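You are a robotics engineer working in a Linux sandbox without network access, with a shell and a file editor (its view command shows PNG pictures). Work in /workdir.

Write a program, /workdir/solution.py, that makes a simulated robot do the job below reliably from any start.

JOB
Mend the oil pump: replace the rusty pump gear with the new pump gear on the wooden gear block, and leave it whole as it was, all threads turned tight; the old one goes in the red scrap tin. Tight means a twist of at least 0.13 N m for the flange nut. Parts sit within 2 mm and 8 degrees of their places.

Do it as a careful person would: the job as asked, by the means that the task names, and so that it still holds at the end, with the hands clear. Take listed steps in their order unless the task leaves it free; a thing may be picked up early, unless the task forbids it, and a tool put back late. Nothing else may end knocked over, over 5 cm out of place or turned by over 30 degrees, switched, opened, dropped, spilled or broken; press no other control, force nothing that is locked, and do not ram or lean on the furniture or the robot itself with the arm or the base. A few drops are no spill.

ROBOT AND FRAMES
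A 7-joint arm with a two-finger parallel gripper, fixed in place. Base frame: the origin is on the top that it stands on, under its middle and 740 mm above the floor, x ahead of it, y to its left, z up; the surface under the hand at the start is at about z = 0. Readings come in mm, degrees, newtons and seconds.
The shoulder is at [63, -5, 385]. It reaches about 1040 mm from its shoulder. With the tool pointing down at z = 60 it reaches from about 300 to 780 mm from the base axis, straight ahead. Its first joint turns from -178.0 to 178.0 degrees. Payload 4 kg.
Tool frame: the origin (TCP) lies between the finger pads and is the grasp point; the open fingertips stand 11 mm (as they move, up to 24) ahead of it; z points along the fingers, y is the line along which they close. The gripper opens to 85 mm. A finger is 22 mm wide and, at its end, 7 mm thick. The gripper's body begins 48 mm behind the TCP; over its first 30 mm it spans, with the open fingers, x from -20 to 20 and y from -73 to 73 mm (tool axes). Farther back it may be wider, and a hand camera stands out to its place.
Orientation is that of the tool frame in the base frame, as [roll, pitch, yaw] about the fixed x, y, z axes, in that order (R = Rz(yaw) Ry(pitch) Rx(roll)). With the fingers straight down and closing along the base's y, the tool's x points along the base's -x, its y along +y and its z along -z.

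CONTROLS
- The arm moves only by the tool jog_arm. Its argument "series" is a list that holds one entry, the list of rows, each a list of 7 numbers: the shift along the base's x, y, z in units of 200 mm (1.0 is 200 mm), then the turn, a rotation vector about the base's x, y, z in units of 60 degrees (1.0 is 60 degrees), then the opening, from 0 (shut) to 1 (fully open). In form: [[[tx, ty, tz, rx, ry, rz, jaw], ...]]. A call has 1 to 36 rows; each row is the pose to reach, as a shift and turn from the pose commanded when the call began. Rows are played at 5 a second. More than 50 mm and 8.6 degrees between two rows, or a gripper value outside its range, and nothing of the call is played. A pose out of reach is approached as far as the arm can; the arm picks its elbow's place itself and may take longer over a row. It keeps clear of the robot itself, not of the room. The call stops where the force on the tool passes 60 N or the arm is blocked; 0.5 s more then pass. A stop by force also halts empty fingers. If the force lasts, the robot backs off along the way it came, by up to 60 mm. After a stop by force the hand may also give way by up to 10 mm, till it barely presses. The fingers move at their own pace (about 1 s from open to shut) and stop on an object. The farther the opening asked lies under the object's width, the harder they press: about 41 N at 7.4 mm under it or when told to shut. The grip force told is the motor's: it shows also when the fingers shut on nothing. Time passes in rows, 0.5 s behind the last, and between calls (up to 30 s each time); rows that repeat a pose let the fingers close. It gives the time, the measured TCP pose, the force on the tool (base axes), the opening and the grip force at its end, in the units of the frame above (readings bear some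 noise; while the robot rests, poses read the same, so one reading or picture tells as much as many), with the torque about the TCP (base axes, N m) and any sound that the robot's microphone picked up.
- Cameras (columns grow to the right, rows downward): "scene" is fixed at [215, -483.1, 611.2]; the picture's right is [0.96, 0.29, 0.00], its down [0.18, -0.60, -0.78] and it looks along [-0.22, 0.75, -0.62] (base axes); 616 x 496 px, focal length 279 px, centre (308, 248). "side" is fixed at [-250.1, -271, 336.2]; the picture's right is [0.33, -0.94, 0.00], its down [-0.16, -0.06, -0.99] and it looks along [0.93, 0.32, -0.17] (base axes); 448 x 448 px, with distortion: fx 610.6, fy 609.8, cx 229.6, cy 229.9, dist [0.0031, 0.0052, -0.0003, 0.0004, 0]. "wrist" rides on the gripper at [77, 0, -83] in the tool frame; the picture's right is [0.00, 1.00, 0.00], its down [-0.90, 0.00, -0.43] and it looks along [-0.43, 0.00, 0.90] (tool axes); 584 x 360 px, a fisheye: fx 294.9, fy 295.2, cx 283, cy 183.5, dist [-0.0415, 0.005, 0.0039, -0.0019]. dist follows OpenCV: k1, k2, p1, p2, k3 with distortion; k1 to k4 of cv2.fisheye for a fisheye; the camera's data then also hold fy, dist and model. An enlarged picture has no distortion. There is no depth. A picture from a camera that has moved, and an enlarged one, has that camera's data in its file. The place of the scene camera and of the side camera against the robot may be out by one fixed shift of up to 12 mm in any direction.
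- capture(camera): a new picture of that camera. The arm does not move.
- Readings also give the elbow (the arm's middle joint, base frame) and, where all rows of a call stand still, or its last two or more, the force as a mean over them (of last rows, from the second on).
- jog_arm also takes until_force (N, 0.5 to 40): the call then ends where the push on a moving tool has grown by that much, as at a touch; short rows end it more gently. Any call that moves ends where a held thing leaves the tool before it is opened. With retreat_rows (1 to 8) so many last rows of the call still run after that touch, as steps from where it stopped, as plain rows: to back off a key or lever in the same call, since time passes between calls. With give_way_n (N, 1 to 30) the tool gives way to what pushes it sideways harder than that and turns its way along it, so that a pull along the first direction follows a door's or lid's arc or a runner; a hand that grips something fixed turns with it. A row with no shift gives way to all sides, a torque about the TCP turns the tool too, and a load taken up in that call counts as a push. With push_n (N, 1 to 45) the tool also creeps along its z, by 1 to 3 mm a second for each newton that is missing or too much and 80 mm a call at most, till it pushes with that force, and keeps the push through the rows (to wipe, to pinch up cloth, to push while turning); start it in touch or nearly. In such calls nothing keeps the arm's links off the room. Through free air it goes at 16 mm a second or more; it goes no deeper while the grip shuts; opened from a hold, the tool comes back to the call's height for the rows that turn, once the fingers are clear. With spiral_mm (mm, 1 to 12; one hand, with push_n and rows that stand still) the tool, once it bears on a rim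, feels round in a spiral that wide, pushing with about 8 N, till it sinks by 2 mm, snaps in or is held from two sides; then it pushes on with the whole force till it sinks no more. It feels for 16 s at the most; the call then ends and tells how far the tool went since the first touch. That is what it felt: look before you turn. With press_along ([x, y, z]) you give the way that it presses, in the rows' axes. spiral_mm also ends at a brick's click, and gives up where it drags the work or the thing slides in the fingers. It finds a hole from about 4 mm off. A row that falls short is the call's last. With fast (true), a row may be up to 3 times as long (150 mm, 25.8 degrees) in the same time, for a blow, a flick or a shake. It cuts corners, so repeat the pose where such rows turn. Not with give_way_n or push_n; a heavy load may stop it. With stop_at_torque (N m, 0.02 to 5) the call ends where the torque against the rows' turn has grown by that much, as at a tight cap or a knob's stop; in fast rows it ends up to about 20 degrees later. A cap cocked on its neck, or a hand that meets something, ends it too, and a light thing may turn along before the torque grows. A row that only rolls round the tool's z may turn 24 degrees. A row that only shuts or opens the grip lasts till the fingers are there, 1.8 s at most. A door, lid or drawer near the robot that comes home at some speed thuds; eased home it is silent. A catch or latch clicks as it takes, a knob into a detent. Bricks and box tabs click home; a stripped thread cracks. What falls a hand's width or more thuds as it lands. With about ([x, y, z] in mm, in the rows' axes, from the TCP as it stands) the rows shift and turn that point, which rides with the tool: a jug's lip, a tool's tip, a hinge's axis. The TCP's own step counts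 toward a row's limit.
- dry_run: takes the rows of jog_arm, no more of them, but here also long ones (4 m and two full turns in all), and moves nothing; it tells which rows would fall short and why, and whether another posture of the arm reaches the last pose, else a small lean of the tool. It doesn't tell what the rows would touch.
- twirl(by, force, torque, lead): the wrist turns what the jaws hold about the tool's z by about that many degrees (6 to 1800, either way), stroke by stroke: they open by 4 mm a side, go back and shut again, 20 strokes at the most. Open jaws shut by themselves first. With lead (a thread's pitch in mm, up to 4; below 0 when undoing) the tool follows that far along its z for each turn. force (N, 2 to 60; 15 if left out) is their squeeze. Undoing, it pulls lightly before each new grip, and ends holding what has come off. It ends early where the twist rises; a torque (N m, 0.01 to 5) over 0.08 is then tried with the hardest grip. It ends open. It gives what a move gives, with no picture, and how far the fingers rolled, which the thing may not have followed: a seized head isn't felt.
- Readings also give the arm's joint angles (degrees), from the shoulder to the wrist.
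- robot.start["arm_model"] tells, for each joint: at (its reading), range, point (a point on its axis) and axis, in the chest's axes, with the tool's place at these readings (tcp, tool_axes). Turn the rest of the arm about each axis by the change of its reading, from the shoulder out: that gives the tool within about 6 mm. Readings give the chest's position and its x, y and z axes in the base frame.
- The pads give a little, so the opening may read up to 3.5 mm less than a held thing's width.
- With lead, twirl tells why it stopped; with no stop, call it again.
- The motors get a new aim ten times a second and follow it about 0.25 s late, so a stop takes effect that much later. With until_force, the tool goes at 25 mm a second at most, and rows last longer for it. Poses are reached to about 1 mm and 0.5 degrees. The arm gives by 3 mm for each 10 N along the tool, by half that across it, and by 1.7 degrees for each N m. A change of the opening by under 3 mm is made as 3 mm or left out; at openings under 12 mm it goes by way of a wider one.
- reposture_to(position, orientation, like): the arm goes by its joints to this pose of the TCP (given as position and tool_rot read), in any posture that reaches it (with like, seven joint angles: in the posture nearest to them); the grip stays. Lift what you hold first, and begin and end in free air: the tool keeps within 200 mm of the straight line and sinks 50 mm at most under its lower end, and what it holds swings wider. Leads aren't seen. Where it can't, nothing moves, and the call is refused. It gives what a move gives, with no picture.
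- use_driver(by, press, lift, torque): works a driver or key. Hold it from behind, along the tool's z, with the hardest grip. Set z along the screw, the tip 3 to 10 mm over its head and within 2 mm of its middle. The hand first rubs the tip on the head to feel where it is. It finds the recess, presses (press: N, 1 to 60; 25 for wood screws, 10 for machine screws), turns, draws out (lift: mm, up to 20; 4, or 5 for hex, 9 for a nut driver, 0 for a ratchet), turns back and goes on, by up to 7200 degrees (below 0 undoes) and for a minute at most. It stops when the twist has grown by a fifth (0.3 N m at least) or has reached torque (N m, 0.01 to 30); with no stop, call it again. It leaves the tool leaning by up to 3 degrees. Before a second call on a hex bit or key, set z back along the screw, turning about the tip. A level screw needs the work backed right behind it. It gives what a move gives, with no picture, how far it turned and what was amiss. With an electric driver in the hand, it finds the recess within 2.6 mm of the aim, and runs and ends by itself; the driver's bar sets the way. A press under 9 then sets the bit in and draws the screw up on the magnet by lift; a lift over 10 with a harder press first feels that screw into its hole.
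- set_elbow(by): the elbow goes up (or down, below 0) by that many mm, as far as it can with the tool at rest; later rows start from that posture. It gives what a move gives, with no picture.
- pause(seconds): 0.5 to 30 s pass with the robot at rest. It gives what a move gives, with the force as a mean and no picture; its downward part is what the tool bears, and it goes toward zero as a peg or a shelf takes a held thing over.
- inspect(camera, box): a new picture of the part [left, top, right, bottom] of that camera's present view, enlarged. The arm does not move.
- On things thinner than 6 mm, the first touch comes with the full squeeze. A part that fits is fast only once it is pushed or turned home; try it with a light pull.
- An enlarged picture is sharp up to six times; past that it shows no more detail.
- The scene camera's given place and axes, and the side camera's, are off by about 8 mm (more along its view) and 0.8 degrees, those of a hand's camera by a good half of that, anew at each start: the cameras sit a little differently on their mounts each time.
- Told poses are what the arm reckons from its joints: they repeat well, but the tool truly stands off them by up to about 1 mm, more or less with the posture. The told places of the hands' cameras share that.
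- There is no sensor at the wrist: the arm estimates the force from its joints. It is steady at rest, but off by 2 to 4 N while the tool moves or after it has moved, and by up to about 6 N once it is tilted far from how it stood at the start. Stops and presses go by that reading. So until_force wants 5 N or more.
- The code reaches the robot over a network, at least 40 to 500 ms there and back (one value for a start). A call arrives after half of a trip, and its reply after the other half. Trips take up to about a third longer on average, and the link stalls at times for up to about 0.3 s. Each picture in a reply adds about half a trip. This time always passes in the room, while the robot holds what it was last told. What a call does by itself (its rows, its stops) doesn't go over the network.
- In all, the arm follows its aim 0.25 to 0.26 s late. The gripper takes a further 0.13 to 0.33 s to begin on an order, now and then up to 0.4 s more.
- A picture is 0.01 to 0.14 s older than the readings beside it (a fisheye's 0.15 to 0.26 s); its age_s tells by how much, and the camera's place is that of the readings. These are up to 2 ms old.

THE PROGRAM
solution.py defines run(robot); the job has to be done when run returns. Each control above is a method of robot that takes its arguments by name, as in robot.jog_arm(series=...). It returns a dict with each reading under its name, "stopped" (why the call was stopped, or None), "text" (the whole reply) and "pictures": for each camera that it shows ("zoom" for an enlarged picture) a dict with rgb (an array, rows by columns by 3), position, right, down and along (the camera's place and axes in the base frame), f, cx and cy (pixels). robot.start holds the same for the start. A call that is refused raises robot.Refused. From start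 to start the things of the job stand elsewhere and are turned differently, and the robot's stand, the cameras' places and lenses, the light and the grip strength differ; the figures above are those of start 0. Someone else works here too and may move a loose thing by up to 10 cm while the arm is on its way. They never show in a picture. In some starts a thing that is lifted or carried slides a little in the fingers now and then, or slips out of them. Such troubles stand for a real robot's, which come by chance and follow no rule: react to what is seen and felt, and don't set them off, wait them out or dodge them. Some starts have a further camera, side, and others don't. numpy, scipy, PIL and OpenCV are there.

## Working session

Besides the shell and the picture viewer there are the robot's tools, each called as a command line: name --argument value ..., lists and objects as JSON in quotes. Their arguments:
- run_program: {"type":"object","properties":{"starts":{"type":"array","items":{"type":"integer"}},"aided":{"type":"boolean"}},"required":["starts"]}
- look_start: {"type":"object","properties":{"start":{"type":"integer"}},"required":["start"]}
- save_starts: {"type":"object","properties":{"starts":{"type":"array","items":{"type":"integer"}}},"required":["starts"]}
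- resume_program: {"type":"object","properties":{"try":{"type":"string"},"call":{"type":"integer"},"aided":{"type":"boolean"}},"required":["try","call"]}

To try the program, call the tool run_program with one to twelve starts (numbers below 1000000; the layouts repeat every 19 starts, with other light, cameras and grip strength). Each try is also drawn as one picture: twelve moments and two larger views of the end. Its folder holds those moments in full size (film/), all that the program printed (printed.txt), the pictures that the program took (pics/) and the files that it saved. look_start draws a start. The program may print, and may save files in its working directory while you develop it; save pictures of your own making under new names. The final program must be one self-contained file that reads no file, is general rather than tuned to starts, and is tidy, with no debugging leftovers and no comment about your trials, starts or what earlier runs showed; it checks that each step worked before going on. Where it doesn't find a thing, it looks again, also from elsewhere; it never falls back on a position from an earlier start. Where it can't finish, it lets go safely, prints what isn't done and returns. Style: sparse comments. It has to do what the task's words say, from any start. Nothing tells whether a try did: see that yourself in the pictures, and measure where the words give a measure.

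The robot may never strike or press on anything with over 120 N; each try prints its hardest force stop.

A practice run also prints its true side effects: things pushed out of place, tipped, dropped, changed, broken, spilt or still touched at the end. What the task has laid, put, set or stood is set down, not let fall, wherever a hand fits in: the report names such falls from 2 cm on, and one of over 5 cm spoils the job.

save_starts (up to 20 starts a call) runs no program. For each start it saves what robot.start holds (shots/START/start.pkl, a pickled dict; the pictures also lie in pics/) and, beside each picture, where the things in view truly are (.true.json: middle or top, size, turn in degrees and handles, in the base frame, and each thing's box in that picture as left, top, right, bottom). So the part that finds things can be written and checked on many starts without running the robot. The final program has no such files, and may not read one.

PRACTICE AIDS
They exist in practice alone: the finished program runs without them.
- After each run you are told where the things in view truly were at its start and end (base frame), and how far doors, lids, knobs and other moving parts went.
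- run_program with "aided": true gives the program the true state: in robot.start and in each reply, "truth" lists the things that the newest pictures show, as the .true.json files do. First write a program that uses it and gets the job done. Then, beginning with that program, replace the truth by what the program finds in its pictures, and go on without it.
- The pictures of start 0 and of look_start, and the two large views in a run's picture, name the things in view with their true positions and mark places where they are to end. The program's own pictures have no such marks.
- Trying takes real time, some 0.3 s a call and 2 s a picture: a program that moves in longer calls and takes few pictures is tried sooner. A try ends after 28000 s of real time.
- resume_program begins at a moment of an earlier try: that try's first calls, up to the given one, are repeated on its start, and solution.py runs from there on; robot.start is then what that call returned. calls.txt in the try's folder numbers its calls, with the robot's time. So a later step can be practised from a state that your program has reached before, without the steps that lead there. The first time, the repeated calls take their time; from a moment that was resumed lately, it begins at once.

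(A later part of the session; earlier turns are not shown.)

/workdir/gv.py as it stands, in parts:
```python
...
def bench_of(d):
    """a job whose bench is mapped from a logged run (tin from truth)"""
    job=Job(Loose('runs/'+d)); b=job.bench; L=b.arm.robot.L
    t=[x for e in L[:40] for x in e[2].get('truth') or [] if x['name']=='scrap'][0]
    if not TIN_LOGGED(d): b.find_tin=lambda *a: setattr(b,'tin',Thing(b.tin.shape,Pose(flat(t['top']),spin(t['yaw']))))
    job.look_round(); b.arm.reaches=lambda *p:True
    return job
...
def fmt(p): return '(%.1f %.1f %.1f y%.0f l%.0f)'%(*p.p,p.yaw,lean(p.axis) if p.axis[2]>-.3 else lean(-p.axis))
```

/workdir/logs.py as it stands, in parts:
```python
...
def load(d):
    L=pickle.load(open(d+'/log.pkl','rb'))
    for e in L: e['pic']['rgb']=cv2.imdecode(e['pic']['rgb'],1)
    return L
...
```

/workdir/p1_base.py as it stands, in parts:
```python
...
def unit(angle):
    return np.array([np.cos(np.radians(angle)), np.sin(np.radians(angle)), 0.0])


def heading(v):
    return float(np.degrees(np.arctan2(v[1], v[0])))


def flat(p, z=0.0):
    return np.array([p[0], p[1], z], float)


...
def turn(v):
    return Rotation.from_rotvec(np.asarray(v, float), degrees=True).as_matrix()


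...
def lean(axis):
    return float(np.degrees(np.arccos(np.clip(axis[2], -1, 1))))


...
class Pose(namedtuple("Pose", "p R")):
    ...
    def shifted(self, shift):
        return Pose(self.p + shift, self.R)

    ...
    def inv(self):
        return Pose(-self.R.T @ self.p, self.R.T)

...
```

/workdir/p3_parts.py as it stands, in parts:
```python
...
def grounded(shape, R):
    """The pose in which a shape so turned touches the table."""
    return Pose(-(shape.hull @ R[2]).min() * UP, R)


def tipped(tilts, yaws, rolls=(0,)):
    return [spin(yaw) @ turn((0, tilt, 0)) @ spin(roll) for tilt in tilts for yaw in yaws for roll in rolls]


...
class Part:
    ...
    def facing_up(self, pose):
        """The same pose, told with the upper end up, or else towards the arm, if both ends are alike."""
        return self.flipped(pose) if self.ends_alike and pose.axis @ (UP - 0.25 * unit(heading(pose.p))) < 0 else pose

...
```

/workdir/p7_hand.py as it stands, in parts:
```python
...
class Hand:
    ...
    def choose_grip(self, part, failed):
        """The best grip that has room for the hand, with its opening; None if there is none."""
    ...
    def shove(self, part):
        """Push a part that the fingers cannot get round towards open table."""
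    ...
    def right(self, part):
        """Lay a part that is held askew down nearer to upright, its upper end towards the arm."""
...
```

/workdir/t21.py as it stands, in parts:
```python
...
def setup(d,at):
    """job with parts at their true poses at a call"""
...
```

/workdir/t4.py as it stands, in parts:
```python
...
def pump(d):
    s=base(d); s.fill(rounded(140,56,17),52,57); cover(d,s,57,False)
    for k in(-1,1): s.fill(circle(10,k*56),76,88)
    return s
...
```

```bash
cd /workdir; cat p7_hand.py
```

```text
# ---------------------------------------------------------------- handling parts

CARRY = STUD_TOP + 8
WRIST = 310.0


class Jammed(Exception):
    """The held part does not go into its place."""


class Hand:
    """Picks parts up, however they lie, and sets them down."""

    def __init__(self, bench):
        self.bench, self.arm, self.eye = bench, bench.arm, bench.eye
        self.part = self.held = None

    def clash(self, heights, tool, *widths):
        """By how much the hand would dip into things."""
        points = tool.at(np.vstack([hand_points(width) for width in widths]))
        return (heights[self.bench.table.index(points)] - points[:, 2]).max()

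    def comfortable(self, tool):
        """Whether a tool pose keeps the wrist off its stops and does not swing the arm out towards the room."""
        arm, wrist = self.arm, tool.p - WRIST * tool.axis
        swing, span = (abs(wrap(arm.bearing(p) - arm.bearing(self.bench.pump.p))) for p in (wrist, tool.p))
        outward = arm.radius(wrist) < arm.radius(tool.p) - 150 and abs(arm.roll(tool)) < 75
        return (abs(arm.roll(tool)) < 125 and swing < max(span + 12, 30) and arm.radius(wrist) > 215
                and lean(-tool.axis) < (57 if outward else 47))

    def choose_grip(self, part, failed):
        """The best grip that has room for the hand, with its opening; None if there is none."""
        lowest = part.pose.at(part.shape.hull)[:, 2].min()
        on_wood = lowest > 10 and self.bench.clutter[self.bench.table.index(part.pose.p)]
        heights = np.maximum(self.bench.heights(part, lowest if on_wood else 40), lowest - 4)
        for grips in (part.grips(part.pose), part.makeshift_grips(part.pose)):
            options = []
            for grip in grips:
                tool = part.pose @ grip.tool
                if self.comfortable(tool) and not any(apart(tool, other) < 7 for other in failed):
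                    awkward = isinstance(part, Lid) and abs(self.arm.roll(part.seat @ grip.tool)) > 120
                    options.append((-grip.cost - 0.1 * abs(self.arm.roll(tool)) - 50 * awkward, grip, tool))
            for margin, spare in ((9, 15), (3, 15), (3, 8)):
                widened = ndimage.maximum_filter(heights, margin)
                for _, grip, tool in best_of(options):
                    if (self.clash(widened, tool, grip.width + spare, grip.width) < 0.5
                            and self.arm.reaches(tool.shifted(-35 * tool.axis), tool)):
                        return grip, grip.width + spare
        return None

    def confirm(self, part):
        """A last look from close by; False if the part is no longer there."""
        view = self.eye.look(part.pose.p, part.size + 10)
        self.bench.screen(part, [view])
        if view.sees(view.outline(part.shape, part.pose)[0]).mean() < 0.3:
            return True
        pose = search([view], part.shape, [part.pose.R], patch(part.pose.p, 3, 0.6))[0][1]
        pose = fit([view], part.shape, pose, (2, 2, 0.2, 0.3, 0.3, 4), reach=1.5)
        if agreement([view], part.shape, pose) < 0.75 * part.plain:
            part.misses.append(part.pose.p)
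            return False
        part.pose = pose
        return True

    def grasp(self, part, grip, opening):
        """Close the fingers on a part; False if that failed."""
        arm, tool = self.arm, part.pose @ grip.tool
        try:
            arm.travel(tool.shifted(-35 * tool.axis), max(LOW, part.top(part.pose) + 45), opening)
        except Blocked:
            return False
        if self.confirm(part):
            tool = part.pose @ grip.tool
            arm.fly(between(arm.aim, tool.shifted(-24 * tool.axis)))
            if arm.feel(tool) or norm(arm.pose.p - tool.p) < 1.5:
                arm.grip(0)
                if abs(arm.width - grip.width - 1) < (4 if grip.true else 6):
                    self.part, self.held, arm.held_width, part.misses = part, grip.tool.inv, arm.width, []
                    return True
            self.let_go(opening)
        part.sure = False
        return False

    def pushes(self, part):
        """Where shut fingers could start a push on a part and by how much to go, each with a merit."""
        table, heights = self.bench.table, self.bench.heights(part)
        widened, free = ndimage.maximum_filter(heights, 5), depth(table.floor & (heights == 0))
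        points = part.pose.at(part.shape.skin[::5])
        for angle, reach, side in itertools.product(part.pose.yaw + np.arange(0, 360, 15), (75, 45), (0, 0.25, -0.25, 0.5, -0.5)):
            way, across = unit(angle), unit(angle + 90)
            shifts = np.linspace(0, reach * way, 8)
            snags = [(heights[table.index(points + shift)] - points[:, 2]).max() for shift in shifts[:-1]]
            line = part.pose.p + side * part.size * across
            ahead = points[np.abs((points - line) @ across) < 6]
            if len(ahead) and max(snags) < max(snags[0], 0) + 2:
                rear = ahead[ahead @ way < (ahead @ way).min() + 3]
                foot = line + ((rear[0] - line) @ way - 17) * way
                for z, yaw in itertools.product(np.arange(1.5, rear[:, 2].max() - 1.5, 3), angle + np.arange(0, 360, 45)):
                    start = Pose(flat(foot, z + finger_tip(0)), down(yaw))
                    if self.comfortable(start) and all(self.clash(widened, start.shifted(s), 0) < 0 for s in shifts):
                        yield free[table.index(points + shifts[-1])].mean() - 20 * abs(side), start, shifts[-1]
                        break

    def shove(self, part):
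        """Push a part that the fingers cannot get round towards open table."""
        arm, pushes = self.arm, best_of(self.pushes(part))
        part.sure = False
        if not pushes:
            part.misses.append(part.pose.p)
            return
        _, start, shift = pushes[0]
        arm.travel(Pose(flat(start.p, LOW), start.R), LOW, 0)
        if arm.feel(start):
            arm.feel(start.shifted(shift), 14)
            arm.fly([arm.aim.shifted(-0.05 * shift)])
        part.pose = part.pose.shifted(0.8 * flat(arm.aim.p - start.p))
        arm.fly(between(arm.aim, Pose(flat(arm.aim.p, LOW), start.R)))

    def take(self, part):
        """End with a part held true; one that lies badly is first laid better."""
        failed, near = [], part.pose.p
        for _ in range(12):
            if not part.sure:
                self.bench.hunt(part, near)
            choice = self.choose_grip(part, failed)
            if choice is None:
                self.shove(part)
            elif not self.grasp(part, *choice):
                failed.append(part.pose @ choice[0].tool)
            elif choice[0].true:
                return
            else:
                self.right(part)
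                near = part.pose.p
        raise Trouble(f"the {part.name} could not be picked up")

    def let_go(self, opening=None):
        arm = self.arm
        self.part = None
        arm.grip(opening or min(arm.width + 14, OPEN))
        arm.fly(between(arm.aim, arm.aim.shifted(-35 * arm.aim.axis), 18))

    def carry(self, pose):
        """Bring the held part to a pose, over the studs."""
        arm, goal = self.arm, pose @ self.held.inv
        hang = max(-(self.held.at(self.part.shape.hull) @ tool.R[2]).min() for tool in (arm.aim, goal))
        arm.travel(goal, CARRY + hang, rise=14)

    def check_hold(self):
        """Measure how the part sits in the fingers."""
        arm, shape = self.arm, self.part.shape
        pose = arm.pose @ self.held
        view = self.eye.look(pose.p, self.part.size + 8)
        slack = (3, 1, 0.7, 0.3, 1.5, 2)
        best = fit([view], shape, pose, slack, arm.pose.R)
        turns = [turn(a * arm.pose.R[:, 1]) @ pose.R for a in (0, -4, 4, -8, 8, -13, 13)]
        slid = search([view], shape, turns, patch(pose.p, 8, 0.8, arm.pose.R.T[::2]), most=80)[0][1]
        slid = fit([view], shape, slid, (3, 1, 3, 1, 4, 4), arm.pose.R)
        if agreement([view], shape, slid) > agreement([view], shape, best) + 0.06:
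            best = slid
        if agreement([view], shape, best) > 0.85 * self.part.plain:
            self.held = arm.pose.inv @ best

    def gap(self, pose):
        return (self.arm.pose @ self.held).p[2] - pose.p[2]

    def set_down(self, pose):
        """Lower the held part till it stands, and let go; False if it did not meet its ground there."""
        arm, part = self.arm, self.part
        self.carry(pose.shifted(60 * UP))
        tool = pose @ self.held.inv
        touched = not (arm.feel(tool.shifted(12 * UP), 9) and arm.feel(tool.shifted(-6 * UP), 6))
        if not touched or self.gap(pose) > 9:
            return False
        part.pose = pose
        self.let_go()
        return True

    def places(self, part, turns, near):
        """Poses on bare table, away from its edge, where a held part and the hand have room; best first."""
        bench, table, arm = self.bench, self.bench.table, self.arm
        heights = bench.heights(part)
        free = depth(table.floor & (heights == 0))
        open_way = depth(heights == bench.fixed)
        heights = ndimage.maximum_filter(heights, 15)
        points = table.cells[::10, ::10].reshape(-1, 3)
        points = points[np.abs(arm.radius(points) - 480) < 185]
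        ways = np.linspace(points, flat(part.seat.p), 8)
        crossings = np.maximum(part.size - open_way[table.index(ways)], 0).mean(0)
        bother = norm(points - flat(near)) + 3 * crossings + 1.5 * np.maximum(150 - bench.inland[table.index(points)], 0)
        options = []
        for cost, R in turns:
            spare = np.min([free[table.index(points + x * flat(R[:, 0]))] - radius for x, radius in part.room], 0)
            merits = 3 * np.minimum(spare, 22) - cost - bother
            rest = grounded(part.shape, R)
            sink = -(rest @ self.held.inv).at(hand_points(arm.width + 14))[:, 2].min()
            if sink < 6:
                rest = rest.shifted(max(sink, 0) * UP)
                options += [(merit, rest.shifted(p)) for merit, p in zip(merits[spare > 0], points[spare > 0])]
        for _, pose in best_of(options):
            tool = pose @ self.held.inv
            if self.comfortable(tool) and self.clash(heights, tool, arm.width + 14) < 0.5 and arm.reaches(tool):
                yield pose

    def lay(self, part, choices):
        """Set the held part down at the first good place that the choices give."""
        for _ in range(3):
            pose = next(choices(), None)
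            if pose is None:
                break
            if self.set_down(pose):
                return
            self.bench.table.floor &= norm(self.bench.table.cells - flat(pose.p)) > 40
        raise Trouble(f"there is no room to put the {part.name} down")

    def park(self, part):
        if isinstance(part, Lid):
            yaw, near = part.seat.yaw, part.seat.p
        else:
            yaw, near = (self.arm.aim @ self.held).yaw, 2.2 * part.seat.p - 1.2 * self.bench.pump.p
        turns = [(abs(a) / 2, spin(yaw + a)) for a in (0, 30, -30, 60, -60, 90, -90)]
        self.lay(part, lambda: self.places(part, turns, near))

    def right(self, part):
        """Lay a part that is held askew down nearer to upright, its upper end towards the arm."""
        arm, pose = self.arm, part.pose
        way = heading(pose.axis - 0.6 * (lean(pose.axis) > 150) * arm.aim.axis)
        roll = part.facet * round(heading((turn((0, -lean(pose.axis), 0)) @ spin(-way) @ pose.R)[:, 0]) / part.facet)
        near = arm.hub + np.clip(arm.radius(pose.p), 480, 600) * unit(arm.bearing(pose.p))

        def choices():
            for tilt in (*part.stages, lean(pose.axis)):
                R, aimed = turn((0, tilt, 0)) @ spin(roll), tilt > 30
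                swings = (0, 35, -35, 65, -65) if aimed else range(-180, 180, 30)
                turns = [(abs(a) * aimed, spin(arm.bearing(near) + 180 + a) @ R) for a in swings]
                yield from (place for place in self.places(part, turns, near) if not aimed or arm.radius(place.p) > 420)
            yield from self.places(part, [(0, spin(a) @ pose.R) for a in range(0, 360, 45)], near)

        self.lay(part, choices)
        part.sure = False

    def insert(self, seat, entry, slack):
        """Lower the held part from entry above its seat till it is within slack of it."""
        arm = self.arm
        self.carry(seat.shifted(entry * UP))
        for attempt in range(3):
            self.check_hold()
            arm.fly(between(arm.aim, seat.shifted(entry * UP) @ self.held.inv))
            for _ in range(3):
                arm.feel(seat.shifted(-3.5 * UP) @ self.held.inv, 8)
                stuck = self.gap(seat)
                if stuck < slack:
                    return
                if attempt > 0:
                    arm.spiral()
                if self.gap(seat) > stuck - 1.5:
                    break
                seat = Pose(flat((arm.pose @ self.held).p, seat.p[2]), seat.R)
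            arm.fly(between(arm.aim, arm.aim.shifted((entry - self.gap(seat)) * UP), 12))
        raise Jammed

    def transfer(self, part, put):
        """Take a part and put it, gripping it anew whenever it slips from the fingers or jams."""
        for _ in range(8):
            try:
                if self.part is not part:
                    self.take(part)
                try:
                    return put(part)
                except Jammed:
                    self.park(part)
                    part.sure = False
            except Slipped:
                self.lose(part)
        raise Trouble(f"the {part.name} could not be brought to its place")

    def lose(self, part):
        pose = self.arm.pose @ self.held
        ground = self.bench.heights(part)[self.bench.table.index(pose.p)]
        part.pose, part.sure = grounded(part.shape, pose.R).shifted(flat(pose.p, min(ground, 45))), False
        self.let_go(OPEN)
```

```bash
cd /workdir; cat p8_job.py; cat build.py shim.py traced.py
```

```text
# ---------------------------------------------------------------- the job

THREAD = 9.0
TWIST = 0.3
NUT_OPENING = 30.0


class Job:
    def __init__(self, robot):
        self.bench = Bench(robot)
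        self.hand = Hand(self.bench)
        self.arm, self.eye = self.bench.arm, self.bench.eye

    def seat(self, x, z):
        return self.bench.pump @ Pose(np.array([x, 0, z]), EYE)

    def look_round(self):
        self.bench.take_bearings()
        shape = nut_shape()
        self.nuts = [Nut("flange nut", shape, self.seat(x, NUT_Z), self.seat(x, NUT_Z)) for x in (STUD_X, -STUD_X)]
        self.cover = Lid("pump cover", cover_shape(), self.seat(0, COVER_Z), 4, ends_alike=False, grey=True)
        self.plate = Lid("wear plate", plate_shape(), self.seat(0, PLATE_Z), -1.5, ends_alike=True, grey=False)
        self.new = Gear("new gear", gear_shape(), None, self.seat(0, GEAR_Z))
        self.bench.parts += [*self.nuts, self.cover, self.plate, self.new]
        spots = self.bench.strange_spots(self.new, self.bench.table)
        guesses = self.bench.guesses(self.new, self.bench.table, spots, self.new.rests)
        self.new.pose = guesses[0][1] if guesses else self.seat(0, GEAR_Z)

    def read_nut(self, nut):
        """See how high a nut sits on its stud and how it is turned; False if it is not there."""
        self.bench.hover(nut.seat.p, LOW + 5, np.clip(self.arm.roll(self.arm.aim), -100, 100))
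        view = self.eye.look(nut.seat.p + 10 * UP, 24)
        pose = search([view], nut.shape, tipped([0], range(0, 60, 10)), stack(patch(nut.seat.p, 0.6, 0.6), range(0, 18)))[0][1]
        pose = fit([view], nut.shape, Pose(flat(nut.seat.p, pose.p[2]), pose.R), (0.3, 0.3, 3, 0.1, 0.1, 10), reach=1.5)
        nut.pose, nut.sure = Pose(flat(nut.seat.p, pose.p[2]), spin(pose.yaw)), agreement([view], nut.shape, pose) > 0.3
        return nut.sure

    def spin_nut(self, nut, sense, strokes):
        """Half turns that follow the thread (sense 1 undoes); they end early at a twist, and with the jaws shut."""
        arm = self.arm
        grip = min(nut.grips(nut.pose), key=lambda grip: abs(arm.roll(nut.pose @ grip.tool) + 90 * sense))
        start = nut.pose @ grip.tool
        if norm(arm.aim.p - start.p) > 5:
            arm.travel(start.shifted(22 * UP), LOW, NUT_OPENING)
            if not arm.feel(start):
                raise Trouble("the fingers did not get round the nut")
        for stroke in range(strokes):
            sweep = [Pose(start.p, spin(sense * angle) @ start.R) for angle in np.linspace(0, 180, 9)]
            if stroke or norm(rotvec(arm.aim.R @ start.R.T)) > 20:
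                arm.play([arm.aim] + [Pose(arm.aim.p, pose.R) for pose in sweep[-2::-1]] + [start], NUT_OPENING)
            arm.grip(0)
            if abs(arm.width - nut.width) > 5:
                raise Trouble("the fingers did not close on the nut")
            if not arm.play(sweep[1:], **({"stop_at_torque": TWIST} if sense < 0 else {})):
                break
            start = start.shifted(sense * PITCH / 2 * UP)
            nut.pose = nut.pose.shifted(sense * PITCH / 2 * UP)
        return (Pose(np.zeros(3), spin(180)) @ grip.tool).inv

    def undo_nut(self, nut):
        arm, hand = self.arm, self.hand
        if not self.read_nut(nut):
            raise Trouble("a nut was not seen on its stud")
        nut.pose = Pose(nut.seat.p, nut.pose.R)
        for strokes in (13, 2, 2, 3):
            hand.held = self.spin_nut(nut, 1, strokes)
            hand.part, arm.held_width, top = nut, arm.width, arm.aim
            try:
                if arm.feel(top.shifted(7 * UP), 8):
                    break
                arm.fly([top])
            except Slipped:
                hand.lose(nut)
                break
            hand.part = arm.held_width = None
        else:
            raise Trouble("a nut would not come off")
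        hand.transfer(nut, hand.park)

    def start_nut(self, nut):
        hand = self.hand
        yaw = (self.arm.aim @ hand.held).yaw + self.arm.bearing(nut.seat.p) - self.arm.bearing(self.arm.aim.p)
        hand.insert(Pose(nut.seat.p + THREAD * UP, spin(yaw)), 12, 3)
        hand.let_go(NUT_OPENING)

    def do_up_nut(self, nut):
        arm = self.arm
        self.hand.transfer(nut, self.start_nut)
        tight = False
        for _ in range(5):
            if not self.read_nut(nut) or nut.pose.p[2] > NUT_Z + THREAD + 3:
                nut.sure = False
                self.hand.transfer(nut, self.start_nut)
                continue
            height = nut.pose.p[2] - NUT_Z
            if tight and height < 2.5:
                nut.pose = Pose(nut.seat.p, nut.pose.R)
                return
            self.spin_nut(nut, -1, max(0, round(2 * min(height, THREAD) / PITCH) - 2))
            reply = arm.read(arm.robot.twirl(by=720, lead=PITCH, torque=TWIST, force=20), reset=True)
            arm.jaw, tight = arm.width, "rose to the torque" in reply["text"]
            self.hand.let_go(NUT_OPENING)
        raise Trouble("a nut would not tighten")

    def read_gears(self):
        """The poses of the gears in the open pump, each with how well it is seen and how brown it is."""
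        bench = self.bench
        bench.hover(bench.pump.p, LOW + 5, wrap(bench.pump.yaw - self.arm.bearing(bench.pump.p), 180))
        view = self.eye.look(bench.pump.p + 55 * UP, 55)
        found = []
        for x in (GEAR_X, -GEAR_X):
            seat = self.seat(x, GEAR_Z)
            pose = search([view], gear_face_shape(), tipped([0], range(0, 36, 3)), patch(seat.p, 1.5, 0.5))[0][1]
            pose = fit([view], gear_face_shape(), pose, (1, 1, 0.2, 0.2, 0.2, 5), reach=1)
            face = pose.at(np.vstack([np.c_[circle(r), np.full(40, z)] for r, z in ((9.5, 10), (3, 28))]))
            r, _, b = np.median(view.sample(view.colours(), view.project(face)), axis=0)
            found.append((Pose(seat.p, spin(pose.yaw)), agreement([view], gear_face_shape(), pose), r - b))
        return found

    def lift_out_rusty_gear(self):
        (good, _, grey), (rusty, _, brown) = sorted(self.read_gears(), key=lambda item: item[2])
        if brown - grey < 0.25:
            raise Trouble("neither gear looks rusty")
        self.good = Gear("sound gear", self.new.shape, good, good)
        self.rusty = Gear("rusty gear", self.new.shape, rusty, rusty, grey=False)
        self.new.seat = rusty
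        self.bench.parts += [self.good, self.rusty]
        for _ in range(3):
            try:
                self.hand.transfer(self.rusty, self.scrap)
            except Trouble:
                if self.hand.part or not self.in_tin(self.rusty):
                    raise
            if self.in_tin(self.rusty):
                return
            self.bench.find_tin(self.bench.tin.pose.p)
        raise Trouble("the rusty gear could not be set into the tin")

    def in_tin(self, gear):
        return (np.abs(self.bench.tin.pose.inv.at(gear.pose.p)) < (50, 40, 35)).all()

    def scrap(self, gear):
        bench, hand = self.bench, self.hand
        yaw = (self.arm.aim @ hand.held).yaw + self.arm.bearing(bench.tin.pose.p) - self.arm.bearing(self.arm.aim.p)
        hand.carry(Pose(bench.tin.pose.p + (CARRY + 28) * UP, spin(yaw)))
        if not (bench.see_tin(bench.tin.pose.p) and hand.set_down(Pose(bench.tin.pose.p + 32 * UP, spin(yaw)))):
            hand.park(gear)

    def mesh(self, gear):
        hand, pump = self.hand, self.bench.pump
        along = self.arm.bearing(gear.seat.p) + wrap(pump.yaw - self.arm.bearing(gear.seat.p), 180)
        offset = (Pose(np.zeros(3), down(along)) @ hand.held).yaw
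        yaw = offset + wrap(2 * pump.yaw + 18 - self.good.pose.yaw - offset, 36)
        hand.insert(Pose(gear.seat.p, spin(yaw)), 44, 2)
        gear.pose = Pose(gear.seat.p, spin(yaw))
        hand.let_go()

    def fit_new_gear(self):
        for _ in range(3):
            self.hand.transfer(self.new, self.mesh)
            if all(score > 0.3 for _, score, _ in self.read_gears()):
                return
            self.new.sure = False
        raise Trouble("the new gear does not sit in the pump")

    def lay_on(self, lid):
        hand, seat = self.hand, lid.seat
        if abs(self.arm.roll(seat @ hand.held.inv)) > 120:
            seat = Pose(seat.p, seat.R @ spin(180))
        hand.insert(seat, CARRY - 2 - seat.at(lid.shape.hull)[:, 2].min(), 1.5)
        lid.pose = seat
        hand.let_go()

    def fit_lid(self, lid):
        for _ in range(3):
            self.hand.transfer(lid, self.lay_on)
            lid.sure = False
            if self.bench.examine(lid, lid.pose) and norm(lid.pose.p - lid.seat.p) < 2.2 and lean(lid.pose.axis) < 2:
                return
        raise Trouble(f"the {lid.name} does not sit on the pump")

    def steps(self):
        return [("finding the pump", self.look_round),
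                ("taking off the first nut", lambda: self.undo_nut(self.nuts[0])),
                ("taking off the second nut", lambda: self.undo_nut(self.nuts[1])),
                ("taking off the cover", lambda: self.hand.transfer(self.cover, self.hand.park)),
                ("taking off the wear plate", lambda: self.hand.transfer(self.plate, self.hand.park)),
                ("scrapping the rusty gear", self.lift_out_rusty_gear),
                ("fitting the new gear", self.fit_new_gear),
                ("fitting the wear plate", lambda: self.fit_lid(self.plate)),
                ("fitting the cover", lambda: self.fit_lid(self.cover)),
                ("tightening the first nut", lambda: self.do_up_nut(self.nuts[0])),
                ("tightening the second nut", lambda: self.do_up_nut(self.nuts[1]))]

    def withdraw(self):
        """Put down what the hand holds and lift it clear."""
        arm, hand = self.arm, self.hand
        try:
            if hand.part is not None:
                hand.park(hand.part)
        except Slipped:
            pass
        if arm.jaw == 0:
            arm.grip(min(arm.width + 12, OPEN))
        arm.fly(between(arm.aim, Pose(flat(arm.aim.p, max(arm.aim.p[2], MIDDLE)), arm.aim.R), 25))


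def run(robot):
    job = Job(robot)
    steps = job.steps()
    try:
        while steps:
            steps[0][1]()
            steps.pop(0)
        print("The pump is mended.")
    except (Trouble, robot.Refused) as trouble:
        print(f"Stopped: {trouble}. Not done: {', '.join(name for name, _ in steps)}.")
    try:
        job.withdraw()
    except (Trouble, robot.Refused) as trouble:
        print(f"The hand is not clear: {trouble}.")
import glob,sys
src='\n\n\n'.join(open(f).read().strip('\n') for f in sorted(glob.glob('/workdir/p[0-9]_*.py')))+'\n'
o=dict(FAULT='{}',MOST='5',SEED='0',EXTRA=''); o.update(a.split('=',1) for a in sys.argv[1:] if '=' in a)
if 'final' not in sys.argv:
    src+='FAULT=%(FAULT)s; MOST=%(MOST)s; SEED=%(SEED)s\n'%o+open('/workdir/shim.py').read().replace('exec(TRACED)',open('/workdir/traced.py').read()+(open(o['EXTRA']).read() if o['EXTRA'] else ''))
compile(src,'solution.py','exec'); open('/workdir/solution.py','w').write(src); print(len(src.splitlines()),'lines')


# ======== development shim
import pickle as _pk, sys as _sys, time as _time, traceback as _tb
def _fmt(x):
    if isinstance(x,Pose):
        if x.R[2,2]<-0.3 and abs(x.p[2])<1000 and not getattr(x,'part',0): t,y=tilt_and_yaw(x.R); return 'T(%.1f %.1f %.1f y%.0f l%.0f)'%(*x.p,y,norm(t))
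        return 'P(%.1f %.1f %.1f y%.1f l%.0f)'%(*x.p,x.yaw,lean(x.axis))
    if isinstance(x,(float,np.floating)): return '%.2f'%x
    if isinstance(x,np.ndarray): return str(x.round(1).tolist()) if x.size<5 else 'arr'
    if isinstance(x,(list,tuple)): return '['+' '.join(map(_fmt,x))+']' if len(x)<5 else 'list%d'%len(x)
    if hasattr(x,'name'): return x.name
    return str(x) if isinstance(x,(int,str,bool,np.bool_,np.integer,type(None))) else type(x).__name__
class _Log:
    def __init__(s,robot): s.r=robot; s.start=robot.start; s.Refused=robot.Refused; s.L=[s.pack('start',{},robot.start)]; s.t=0; s.truth=robot.start.get('truth')
    def pack(s,name,kw,r):
        r=dict(r)
        if r.get('pictures'): r['pictures']={k:dict(v,rgb=cv2.imencode('.png',v['rgb'])[1]) for k,v in r['pictures'].items()}
        return (name,kw,r,[f.name for f in _tb.extract_stack()[:-2] if f.name[0] not in '_<'][-6:])
    def __getattr__(s,name):
        def _f(**kw):
            r=getattr(s.r,name)(**kw); s.L.append(s.pack(name,kw,r)); s.t=r.get('time',s.t)
            if r.get('stopped') or r.get('heard') or name=='twirl' or 'spiral_mm' in kw:
                _say('  !',name,str(r.get('stopped')).split(';')[0].split(': ',1)[-1].replace('the force on the tool changed by as much as was asked','touch')[:70].replace('touch for','touch'),r.get('heard') or '',r.get('position'),'w',r.get('width'),'F',r.get('wrist_force'),[(k,v) for k,v in r.items() if k not in _STD and not k.startswith(('joints allow','stopped in'))] or '')
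            return r
        return _f
_STD=('stopped','text','time','position','tool_rot','wrist_force','mean force','torque','width','grasp_force','joint angles','elbow','chest position','chest axes','truth','pictures','heard')
_depth=[0]; _out=[None]; _robot=[None]
def _say(*a): print('%d %.0f'%(len(_robot[0].L)-1,_robot[0].t),' '*_depth[0]+' '.join(x if isinstance(x,str) else _fmt(x) if not isinstance(x,list) else str(x) for x in a),file=_out[0],flush=True)
def _wrap(owner,name,enter):
    f=owner[name] if isinstance(owner,dict) else getattr(owner,name); k=0 if isinstance(owner,dict) else 1
    def _g(*a,**kw):
        args=' '.join(_fmt(x) for x in a[k:]) if k else ''
        if enter: _say(name,args)
        _depth[0]+=1; t=_time.process_time()
        try: r=f(*a,**kw)
        except Exception as e: _depth[0]-=1; _say(name,'raised',repr(e)); raise
        _depth[0]-=1; t=_time.process_time()-t
        if not enter or r is not None: _say(name,'' if enter else args,'->',_fmt(r),'cpu%.0f'%t if t>3 else '')
        return r
    if isinstance(owner,dict): owner[name]=_g
    else: setattr(owner,name,_g)
exec(TRACED)
_run=run
def run(robot,out='trace.txt'):
    _out[0]=open(out,'w') if out else _sys.stdout; log=_robot[0]=_Log(robot)
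    try: _run(log)
    except Exception: _tb.print_exc(file=_out[0]); print('EXCEPTION')
    finally:
        if out: _pk.dump(log.L,open('log.pkl','wb')); _out[0].flush()
for n in ('calibrate',): _wrap(globals(),n,False)
_agree=agreement
def agreement(v,s,p):
    r=_agree(v,s,p)
    if _sys._getframe(1).f_code.co_name in('confirm','check_hold','read_nut','read_gears','find_pump','take_bearings'): _notes.append('%.2f'%r)
    return r
_notes=[]
_rate=Bench.rate
def _r2(s,*a):
    r=_rate(s,*a); _notes[:]=['%.2f'%max([r[0]]+[float(x) for x in _notes])]; return r
Bench.rate=_r2
def _tr(part):
    L=_robot[0].L; key={'flange nut':'flange nut','pump cover':'pump cover','wear plate':'wear plate'}.get(part.name,'rusty' if 'rusty' in part.name else 'pump gear')
    for e in L[::-1]:
        if e[2].get('pictures'):
            c=[t for t in e[2].get('truth') or [] if key in t['name'] and (key!='pump gear' or 'rusty' not in t['name'])]
            if part.pose is not None: c.sort(key=lambda t:norm(np.array(t['centre'])-part.pose.p))
            return ' '.join('true(%d %d %d y%d l%d)'%(*t['centre'],t['yaw'],t['tilt']) for t in c[:1 if part.sure else 2])
def _after(owner,name,what):
    f=getattr(owner,name)
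    def _h(s,*a,**k):
        _notes.clear(); r=f(s,*a,**k); _say(name,*what(s,r,*a),*_notes); return r
    setattr(owner,name,_h)
_after(Bench,'examine',lambda s,r,p,g:(g,r,p.pose,_tr(p)))
_after(Bench,'guesses',lambda s,r,p,sv,sp,t:(len(sp),len(t),*sum([[a,b] for a,b in r[:3]],[])))
_after(Bench,'see_tin',lambda s,r,g:(r,s.tin.pose))
_after(Hand,'confirm',lambda s,r,p:(r,p.pose,_tr(p)))
_after(Hand,'check_hold',lambda s,r:(s.held.p,'lean',lean(-s.held.axis),'yaw',s.held.yaw))
_after(Hand,'choose_grip',lambda s,r,p,f:(p.pose@r[0].tool,r[0].true,'w%.0f'%r[0].width,'o%.0f'%r[1]) if r else (r,))
_after(Job,'read_nut',lambda s,r,p:(r,p.pose,_tr(p)))
_after(Job,'read_gears',lambda s,r:sum([list(x) for x in r],[]))
for n in ('find_pump','hunt'): _wrap(Bench,n,n=='hunt')
_after(Bench,'tiles',lambda s,r,p,z:(p,z))
_after(Bench,'map_table',lambda s,r,l:(len(s.table.looks),int((ndimage.distance_transform_edt(s.table.floor)*(np.abs(s.arm.radius(s.table.cells)-480)<185)>65).sum())))
for n in ('transfer','right','insert','lose','shove'): _wrap(Hand,n,True)
_wrap(Hand,'set_down',False)
for n in ('undo_nut','do_up_nut'): _wrap(Job,n,True)


_play=Arm.play; _rng=[None,0]
def _faulty(s,poses,jaw=None,**g):
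    if _rng[0] is None: _rng[0]=np.random.default_rng(int(abs(s.robot.start['pictures']['scene']['rgb'].astype(int).sum()))+SEED)
    names=[f.name for f in _tb.extract_stack()]
    if FAULT and s.held_width and 'carry' in names and len(poses)>3 and _rng[1]<MOST:
        job=[f for f in _frames() if isinstance(f,Hand)][0]
        if _rng[0].random()<FAULT.get(type(job.part).__name__,0):
            k=int(_rng[0].integers(1,min(len(poses),33))); w=s.held_width; s.held_width=None; _rng[1]+=1
            P=(poses+poses[-1:]*3)[:k+2]; _play(s,P,[0]*(k-1)+[min(w+16,85)]*3); _say('  FAULT row',k,'of',len(poses),P[k]); raise Slipped
    return _play(s,poses,jaw,**g)
def _frames():
    f=_sys._getframe()
    while f: yield f.f_locals.get('self'); f=f.f_back
Arm.play=_faulty
```

```bash
cd /workdir; cat t17.py t21.py t22.py rp.py gv.py tt.sh; ls runs | tail -30
```

```text
from gv import *
import time
def grip(job,part):
    t=time.time(); r=job.hand.choose_grip(part,[]); print(' grip',r and (fmt(part.pose@r[0].tool),round(r[0].width),round(r[0].cost)),round(time.time()-t)); return r
d='016_start2'; j=bench_of(d); b=j.bench
def sd(pose): print(' set_down',fmt(pose),lean(pose.axis).__round__(),fmt(pose@j.hand.held.inv)); return True
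j.hand.set_down=sd; j.arm.travel=lambda g,*a: None; j.arm.feel=lambda g,*a: print(' feel',fmt(b.pump.inv@g)) or True; j.arm.fly=lambda *a:None
N=j.nuts[0]; G=j.new
T=lambda part,t,y,r,p: grounded(part.shape,tipped([t],[y],[r])[0]).shifted(p)
for part,pose in ((G,T(G,90,30,18,(430,330,0))),(G,T(G,90,130,18,(430,330,0))),(G,b.pump@T(G,90,0,18,(40,48,10))),(N,T(N,180,70,18,(430,390,0))),(N,T(N,98,200,0,(430,390,0))),(N,T(N,98,30,0,(430,390,0))),(N,T(N,98,130,30,(430,390,0))),(j.plate,b.pump@P_(0,81,2.5)),(j.plate,b.pump@P_(0,-81,2.5)),(j.cover,b.pump@P_(0,58,10)),(j.plate,b.pump@P_(0,50,30,0,55,180))):
    for p in b.parts: p.pose=None
    part.pose=part.facing_up(pose); print(part.name,fmt(pose),round(lean(pose.axis))); g=grip(j,part)
    try:
        if g: j.hand.part,j.hand.held=part,g[0].tool.inv; j.arm.width=g[0].width; j.hand.right(part)
        else: j.hand.shove(part)
    except Trouble as e: print(e)
from gv import *
import time,sys
def setup(d,at):
    """job with parts at their true poses at a call"""
    job=bench_of(d); b=job.bench; L=log(d)
    job.good=Gear('sound gear',job.new.shape,None,None); job.rusty=Gear('rusty gear',job.new.shape,None,None,grey=False); b.parts+=[job.good,job.rusty]
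    T={}
    for e in L[:at+1]:
        tr=e[2].get('truth') or []
        for t in tr:
            if 'centre' in t:
                same=[x for x in tr if x['name']==t['name']]
                if len(same)>=len(T.get(t['name'],[])): T[t['name']]=same
    ps=lambda t,dz:P_(t['centre'][0],t['centre'][1],t['centre'][2]-dz,t['yaw'])
    for n,t in zip(job.nuts,T['flange nut']): n.pose=ps(t,6)
    job.cover.pose=ps(T['pump cover'][0],11.5); job.plate.pose=ps(T['brass wear plate'][0],0)
    if 'rusty pump gear' in T:
        job.rusty.pose=ps(T['rusty pump gear'][0],0)
        g=sorted(T['pump gear'],key=lambda t:abs(t['centre'][2]-42)); job.good.pose=job.good.seat=ps(g[0],0)
        job.rusty.seat=job.new.seat=Pose(2*b.pump.p+84*UP-job.good.pose.p,b.pump.R)
    return job,T
def exam(job,d,calls,part,guess):
    b=job.bench; V=iter(views(d,*calls)); b.hover=lambda *a:None; b.eye.look=lambda *a:next(V)
    best=[0]; rate=b.rate
    def r2(*a): r=rate(*a); best.append(r[0]); return r
    b.rate=r2; t=time.process_time(); ok=b.examine(part,guess); b.rate=rate
    print(d,calls,ok,fmt(part.pose),'%.2f'%max(best),'%.0fs'%(time.process_time()-t))
if __name__=='__main__':
    job,T=setup('018_start8',274); exam(job,'018_start8',(272,274),job.rusty,P_(338.1,239.8,73,18))
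    job,T=setup('018_start10',301); exam(job,'018_start10',(299,301),job.rusty,Pose(np.array([59.9,511.4,29]),spin(27)@turn((0,90,0))))
    exam(job,'018_start10',(258,260),job.rusty,P_(104.6,374.5,73,27))
from t21 import *
d='020_start13'
job,T=setup(d,150); b=job.bench; c=job.cover
exam(job,d,(156,158),c,P_(137.6,632.8,0.4,89.7)); print('lean',lean(c.pose.axis))
ims=[draw(v,(c.shape,c.pose)) for v in views(d,156,158)]
for dd,ii,p in (('018_start7',(311,313),P_(75,536,0,86.6)),('018_start7',(327,329),P_(240,630,57,90)),('018_start7',(145,),P_(240,630,57,90))):
    V=views(dd,*ii); q=fit(V,c.shape,p,(3,3,3,3,3,3)); f=fit(V,c.shape,c.flipped(q),(3,3,3,5,5,5)); print(fmt(q),'%.2f'%agreement(V,c.shape,q),'flipped %.2f'%agreement(V,c.shape,f)); ims.append(draw(V[0],(c.shape,q)))
sheet(ims[:4],'v/a.png',4,400)
pickle.dump(tuple(c.pose),open('v/c.pkl','wb'))
"""replay a logged run up to a call with the current pieces; returns the job"""
from replay import *
import replay as _r
class Loose(Replay):
    def __getattr__(s,name):
        def f(**kw):
            if name=='dry_run' and (s.i+1>=len(s.L) or s.L[s.i+1][0]!='dry_run'): return {}
            s.i+=1
            while s.i<len(s.L) and name!='dry_run' and s.L[s.i][0]=='dry_run': s.i+=1
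            if s.i>=s.stop or s.L[s.i][0]!=name: raise End(s.i,name)
            return unpack(s.L[s.i][2])
        return f
def upto(d,stop=None):
    job=Job(Loose('runs/'+d,stop))
    try:
        for _,step in job.steps(): step()
    except (End,Trouble) as e: print('ended',repr(e),job.arm.robot.i)
    return job
def tablemap(b,part=None):
    t=b.table; h=b.heights(part)
    im=np.dstack([t.bare*200,np.clip(h*3,0,255),(np.abs(b.arm.radius(t.cells)-480)<185)*90+t.seen*60]).astype(np.uint8)
    return im
from rp import *
import re
def mount_of(d):
    import os
    f='v/mount_%s.pkl'%d
    if not os.path.exists(f):
        b=Bench(Loose('runs/'+d))
        b.map_table=lambda looks:None
        b.take_bearings(); pickle.dump((tuple(b.eye.mount),tuple(b.pump)),open(f,'wb'))
    return [Pose(*x) for x in pickle.load(open(f,'rb'))]
_L={}
def log(d):
    if d not in _L: _L[d]=pickle.load(open('runs/%s/log.pkl'%d,'rb'))
    return _L[d]
def views(d,*ii): return [logview(log(d),i,mount_of(d)[0]) for i in ii]
def dirs(step,most):
    return [turn(t*unit(a)) for t in np.arange(0,most+1,step) for a in np.linspace(0,360,max(1,round(360*np.sin(np.radians(t))/step)),endpoint=False)]
def bench_of(d):
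    """a job whose bench is mapped from a logged run (tin from truth)"""
    job=Job(Loose('runs/'+d)); b=job.bench; L=b.arm.robot.L
    t=[x for e in L[:40] for x in e[2].get('truth') or [] if x['name']=='scrap'][0]
    if not TIN_LOGGED(d): b.find_tin=lambda *a: setattr(b,'tin',Thing(b.tin.shape,Pose(flat(t['top']),spin(t['yaw']))))
    job.look_round(); b.arm.reaches=lambda *p:True
    return job
def TIN_LOGGED(d): return int(d[:3])>16
def P_(x,y,z,yaw=0,tilt=0,way=0): return Pose(np.array([x,y,z],float),turn(tilt*unit(way))@spin(yaw))
def fmt(p): return '(%.1f %.1f %.1f y%.0f l%.0f)'%(*p.p,p.yaw,lean(p.axis) if p.axis[2]>-.3 else lean(-p.axis))
#!/bin/bash
# tt.sh run first_call [last_call]
awk -v a=${2:-0} -v b=${3:-99999} '($1+0>=a && $1+0<=b) || $1 !~ /^[0-9]+$/' runs/$1/trace.txt | grep -v -E "${X:-^$}" | sed -E -e 's/^([0-9]+) [0-9]+ /\1 /' -e 's/\.0\b//g' -e 's/ method//' -e 's/, / /g' -e 's/ +$//' -e 's/ jog_arm//' -e 's/  +/  /g' -e 's/ F \[[^]]*\]//' -e 's/ w ([0-9]+\.[0-9])0/ w\1/' -e "s/\[\('the tool went since the first touch'/went/" | cut -c1-${W:-200}
013_start37
014_start0
015_start0
015_start1
015_start3
016_start0
016_start1
016_start15
016_start2
016_start3
016_start4
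017_start0
017_start5
018_start10
018_start11
018_start12
018_start5
018_start6
018_start7
018_start8
018_start9
019_start5
020_start13
020_start14
020_start15
020_start16
020_start17
020_start18
020_start2
020_start3
```

```bash
cd /workdir; cat > t23.py <<'EOF'
from t21 import *
def grip(job,part):
    t=time.time(); r=job.hand.choose_grip(part,[]); print(' grip',r and (fmt(part.pose@r[0].tool),round(r[0].width),round(r[0].cost)),round(time.time()-t)); return r
d='020_start13'
j,T=setup(d,150); b=j.bench; c=j.cover
last=[None]
def sd(pose): print(' set_down',fmt(pose),lean(pose.axis).__round__(),'tool',fmt(pose@j.hand.held.inv)); last[0]=pose; return True
j.hand.set_down=sd; j.arm.travel=lambda g,*a: None; j.arm.feel=lambda g,*a: print(' feel',fmt(b.pump.inv@g)) or True; j.arm.fly=lambda *a:None
c.pose=Pose(*pickle.load(open('v/c.pkl','rb')))
for k in range(5):
    print(fmt(c.pose),round(lean(c.pose.axis)))
    g=grip(j,c)
    if not g: j.hand.shove(c); break
    if g[0].true: break
    j.hand.part,j.hand.held=c,g[0].tool.inv; j.arm.width=g[0].width
    t=time.time(); j.hand.right(c); print(' t',round(time.time()-t)); c.pose=last[0]
EOF
timeout 550 python t23.py; timeout 500 python t17.py
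```

```text
(144.3 628.8 22.5 y-79 l1) 179
 grip ('(142.6 636.5 28.5 y101 l45)', 54, 297) 4
 set_down (19.3 629.7 23.1 y172 l1) 179 tool (27.2 628.8 29.1 y-8 l45)
 t 1
(19.3 629.7 23.1 y172 l1) 179
 grip ('(27.2 628.8 29.1 y-8 l45)', 54, 297) 5
 set_down (19.3 619.7 23.1 y-176 l1) 179 tool (27.2 620.4 29.1 y4 l45)
 t 1
(19.3 619.7 23.1 y-176 l1) 179
 grip ('(27.2 620.4 29.1 y4 l45)', 54, 297) 5
 set_down (19.3 619.7 23.1 y-176 l1) 179 tool (27.2 620.4 29.1 y4 l45)
 t 1
(19.3 619.7 23.1 y-176 l1) 179
 grip ('(27.2 620.4 29.1 y4 l45)', 54, 297) 5
 set_down (19.3 619.7 23.1 y-176 l1) 179 tool (27.2 620.4 29.1 y4 l45)
 t 1
(19.3 619.7 23.1 y-176 l1) 179
 grip ('(27.2 620.4 29.1 y4 l45)', 54, 297) 5
 set_down (19.3 619.7 23.1 y-176 l1) 179 tool (27.2 620.4 29.1 y4 l45)
 t 1
new gear (430.0 330.0 19.9 y120 l90) 90
 grip ('(398.6 312.1 33.6 y30 l45)', 11, 86) 2
 set_down (465.1 385.7 28.0 y84 l0) 0 (468.0 372.4 64.6 y-78 l45)
new gear (430.0 330.0 19.9 y-140 l90) 90
 grip ('(428.0 337.4 33.2 y100 l30)', 41, 135) 2
 set_down (465.1 385.7 22.0 y-145 l53) 53 (467.1 389.2 36.9 y161 l18)
new gear (609.6 337.9 29.9 y135 l90) 90
 grip ('(610.8 352.3 46.1 y105 l15)', 43, 179) 3
 set_down (525.1 355.7 19.9 y122 l90) 90 (529.1 369.2 36.1 y92 l15)
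flange nut (430.0 390.0 12.0 y-128 l0) 180
 grip ('(436.8 398.3 25.2 y52 l45)', 19, 280) 1
 set_down (435.1 385.7 12.0 y-162 l0) 180 (445.4 388.7 25.2 y18 l45)
flange nut (430.0 390.0 11.1 y20 l98) 98
 grip ('(419.7 381.6 26.7 y50 l45)', 20, 121) 0
 set_down (435.1 385.7 11.7 y47 l101) 101 (429.1 373.0 26.5 y78 l48)
flange nut (430.0 390.0 11.1 y-150 l98) 98
 grip ('(442.1 396.7 26.7 y30 l45)', 19, 107) 0
 set_down (435.1 385.7 7.1 y47 l30) 30 (428.9 378.8 25.8 y47 l23)
flange nut (430.0 390.0 10.6 y-126 l98) 98
 grip ('(424.9 404.0 26.3 y100 l30)', 21, 144) 0
 set_down (505.1 355.7 11.1 y-60 l101) 101 (489.5 357.8 26.1 y161 l33)
wear plate (558.0 333.2 2.5 y45 l0) 0
 grip None 26
 feel (-86.2 72.4 25.5 y75 l0)
 feel (-21.2 109.9 25.5 y75 l0)
wear plate (672.2 218.2 2.5 y45 l0) 0
 grip None 27
 feel (-84.2 -73.5 25.5 y15 l0)
 feel (-45.2 -96.0 25.5 y15 l0)
pump cover (574.2 316.9 10.0 y45 l0) 0
 grip None 24
 feel (-80.3 29.8 40.5 y-45 l0)
 feel (-27.3 82.8 40.5 y-45 l0)
wear plate (579.8 311.2 30.0 y45 l55) 55
 grip None 2
 feel (-86.0 41.5 40.5 y75 l0)
 feel (-21.1 79.0 40.5 y75 l0)
```

```bash
cd /workdir; sed -i 's/j.arm.width=g\[0\].width$/j.arm.width=g[0].width; j.arm.aim=c.pose@g[0].tool/' t23.py; cat > t24.py <<'EOF'
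from gv import *
import time
def grip(job,part):
    t=time.time(); r=job.hand.choose_grip(part,[]); print('   grip',r and (fmt(part.pose@r[0].tool),round(r[0].width),round(r[0].cost),r[0].true),round(time.time()-t),end=''); return r
d='016_start2'; j=bench_of(d); b=j.bench; last=[None]
def sd(pose): print(' -> set_down',fmt(pose),lean(pose.axis).__round__(),'tool',fmt(pose@j.hand.held.inv)); last[0]=pose; return True
j.hand.set_down=sd; j.arm.travel=lambda g,*a: None; j.arm.feel=lambda g,*a: print(' feel',fmt(b.pump.inv@g)) or True; j.arm.fly=lambda *a:None
N=j.nuts[0]; G=j.new
T=lambda part,t,y,r,p: grounded(part.shape,tipped([t],[y],[r])[0]).shifted(p)
def settle(part,pose):
    l=lean(pose.axis); t={'new gear':0 if l<30 else 53 if l<70 else 90,'flange nut':0 if l<45 else 98 if l<130 else 180}[part.name]
    way=heading(pose.axis); R=turn((t-l)*unit(way+90))@pose.R
    return grounded(part.shape,R).shifted(flat(pose.p))
for part,pose in [(G,T(G,90,y,18,(430,330,0))) for y in (30,80,130)]+[(N,T(N,180,70,18,(430,390,0)))]+[(N,T(N,98,y,r,(430,390,0))) for y,r in ((200,0),(30,0),(130,30),(300,30))]:
    for p in b.parts: p.pose=None
    part.pose=part.facing_up(pose); print(part.name,fmt(pose),round(lean(pose.axis)))
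    for k in range(6):
        g=grip(j,part)
        if not g or g[0].true: print(); break
        j.hand.part,j.hand.held=part,g[0].tool.inv; j.arm.width=g[0].width; j.arm.aim=part.pose@g[0].tool; j.hand.right(part)
        part.pose=part.facing_up(settle(part,last[0]))
EOF
timeout 550 python t23.py & timeout 500 python t24.py > v/o24.txt; wait; cat v/o24.txt
```

```text
(144.3 628.8 22.5 y-79 l1) 179
 grip ('(142.6 636.5 28.5 y101 l45)', 54, 297) 5
 set_down (39.3 619.7 70.0 y-163 l90) 90 tool (45.0 621.5 78.0 y-162 l45)
 t 1
(39.3 619.7 70.0 y-163 l90) 90
 grip ('(27.6 615.8 125.0 y-163 l15)', 54, 199) 3
 set_down (39.3 609.7 58.7 y-153 l57) 57 tool (56.9 618.4 111.5 y-153 l18)
 t 1
(39.3 609.7 58.7 y-153 l57) 57
 grip ('(23.1 601.3 76.6 y-153 l15)', 54, 105) 4
 set_down (39.3 599.7 0.0 y92 l0) 0 tool (39.2 594.6 25.0 y92 l42)
 t 0
(39.3 599.7 0.0 y92 l0) 0
 grip ('(39.3 599.7 23.8 y92 l0)', 56, 0) 0
new gear (430.0 330.0 19.9 y120 l90) 90
   grip ('(398.6 312.1 33.6 y30 l45)', 11, 86, False) 3 -> set_down (465.1 385.7 28.0 y84 l0) 0 tool (468.0 372.4 64.6 y-78 l45)
   grip ('(465.1 385.7 65.3 y48 l0)', 13, 0, True) 0
new gear (430.0 330.0 19.9 y170 l90) 90
   grip ('(423.6 294.4 33.6 y80 l45)', 11, 86, False) 2 -> set_down (465.1 385.7 28.0 y84 l0) 0 tool (468.0 372.4 64.6 y-78 l45)
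   grip ('(465.1 385.7 65.3 y48 l0)', 13, 0, True) 0
new gear (430.0 330.0 19.9 y-140 l90) 90
   grip ('(428.0 337.4 33.2 y100 l30)', 41, 135, False) 3 -> set_down (465.1 385.7 22.0 y-145 l53) 53 tool (467.1 389.2 36.9 y161 l18)
   grip ('(434.8 374.5 50.9 y37 l45)', 14, 49, False) 2 -> set_down (465.1 385.7 28.0 y122 l0) 0 tool (458.7 379.8 70.4 y-56 l24)
   grip ('(465.1 385.7 65.3 y50 l0)', 13, 0, True) 0
flange nut (430.0 390.0 12.0 y-128 l0) 180
   grip ('(436.8 398.3 25.2 y52 l45)', 19, 280, False) 1 -> set_down (435.1 385.7 12.4 y-18 l101) 101 tool (445.5 382.5 25.5 y162 l34)
   grip ('(425.3 389.2 26.9 y-18 l15)', 19, 162, False) 0 -> set_down (435.1 385.7 11.7 y46 l101) 101 tool (427.1 377.9 26.9 y46 l18)
   grip ('(425.2 376.0 26.7 y46 l45)', 19, 108, False) 0 -> set_down (435.1 385.7 7.1 y106 l30) 30 tool (437.8 376.9 25.8 y-74 l23)
   grip ('(435.1 385.7 28.2 y76 l0)', 17, 0, True) 0
flange nut (430.0 390.0 11.1 y20 l98) 98
   grip ('(419.7 381.6 26.7 y50 l45)', 20, 121, False) 0 -> set_down (435.1 385.7 11.7 y47 l101) 101 tool (429.1 373.0 26.5 y78 l48)
   grip ('(425.4 375.8 26.7 y47 l45)', 19, 108, False) 0 -> set_down (435.1 385.7 7.1 y106 l30) 30 tool (437.8 376.9 25.8 y-74 l23)
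   grip ('(435.1 385.7 28.2 y76 l0)', 17, 0, True) 0
flange nut (430.0 390.0 11.1 y-150 l98) 98
   grip ('(442.1 396.7 26.7 y30 l45)', 19, 107, False) 0 -> set_down (435.1 385.7 7.1 y47 l30) 30 tool (428.9 378.8 25.8 y47 l23)
   grip ('(435.1 385.7 28.2 y17 l0)', 17, 0, True) 0
flange nut (430.0 390.0 10.6 y-126 l98) 98
   grip ('(424.9 404.0 26.3 y100 l30)', 21, 144, False) 0 -> set_down (505.1 355.7 11.1 y-60 l101) 101 tool (489.5 357.8 26.1 y161 l33)
   grip ('(491.5 352.9 26.1 y12 l45)', 19, 108, False) 0 -> set_down (505.1 355.7 7.1 y132 l30) 30 tool (506.4 346.6 25.7 y-81 l23)
   grip ('(505.1 355.7 28.2 y39 l0)', 17, 0, True) 0
flange nut (430.0 390.0 10.6 y44 l98) 98
   grip ('(437.0 378.1 26.1 y120 l45)', 19, 108, False) 0 -> set_down (435.1 385.7 7.1 y140 l30) 30 tool (437.6 376.8 25.7 y-73 l23)
   grip ('(435.1 385.7 28.2 y47 l0)', 17, 0, True) 0
```

```bash
cd /workdir; python build.py
```

```text
1743 lines
```

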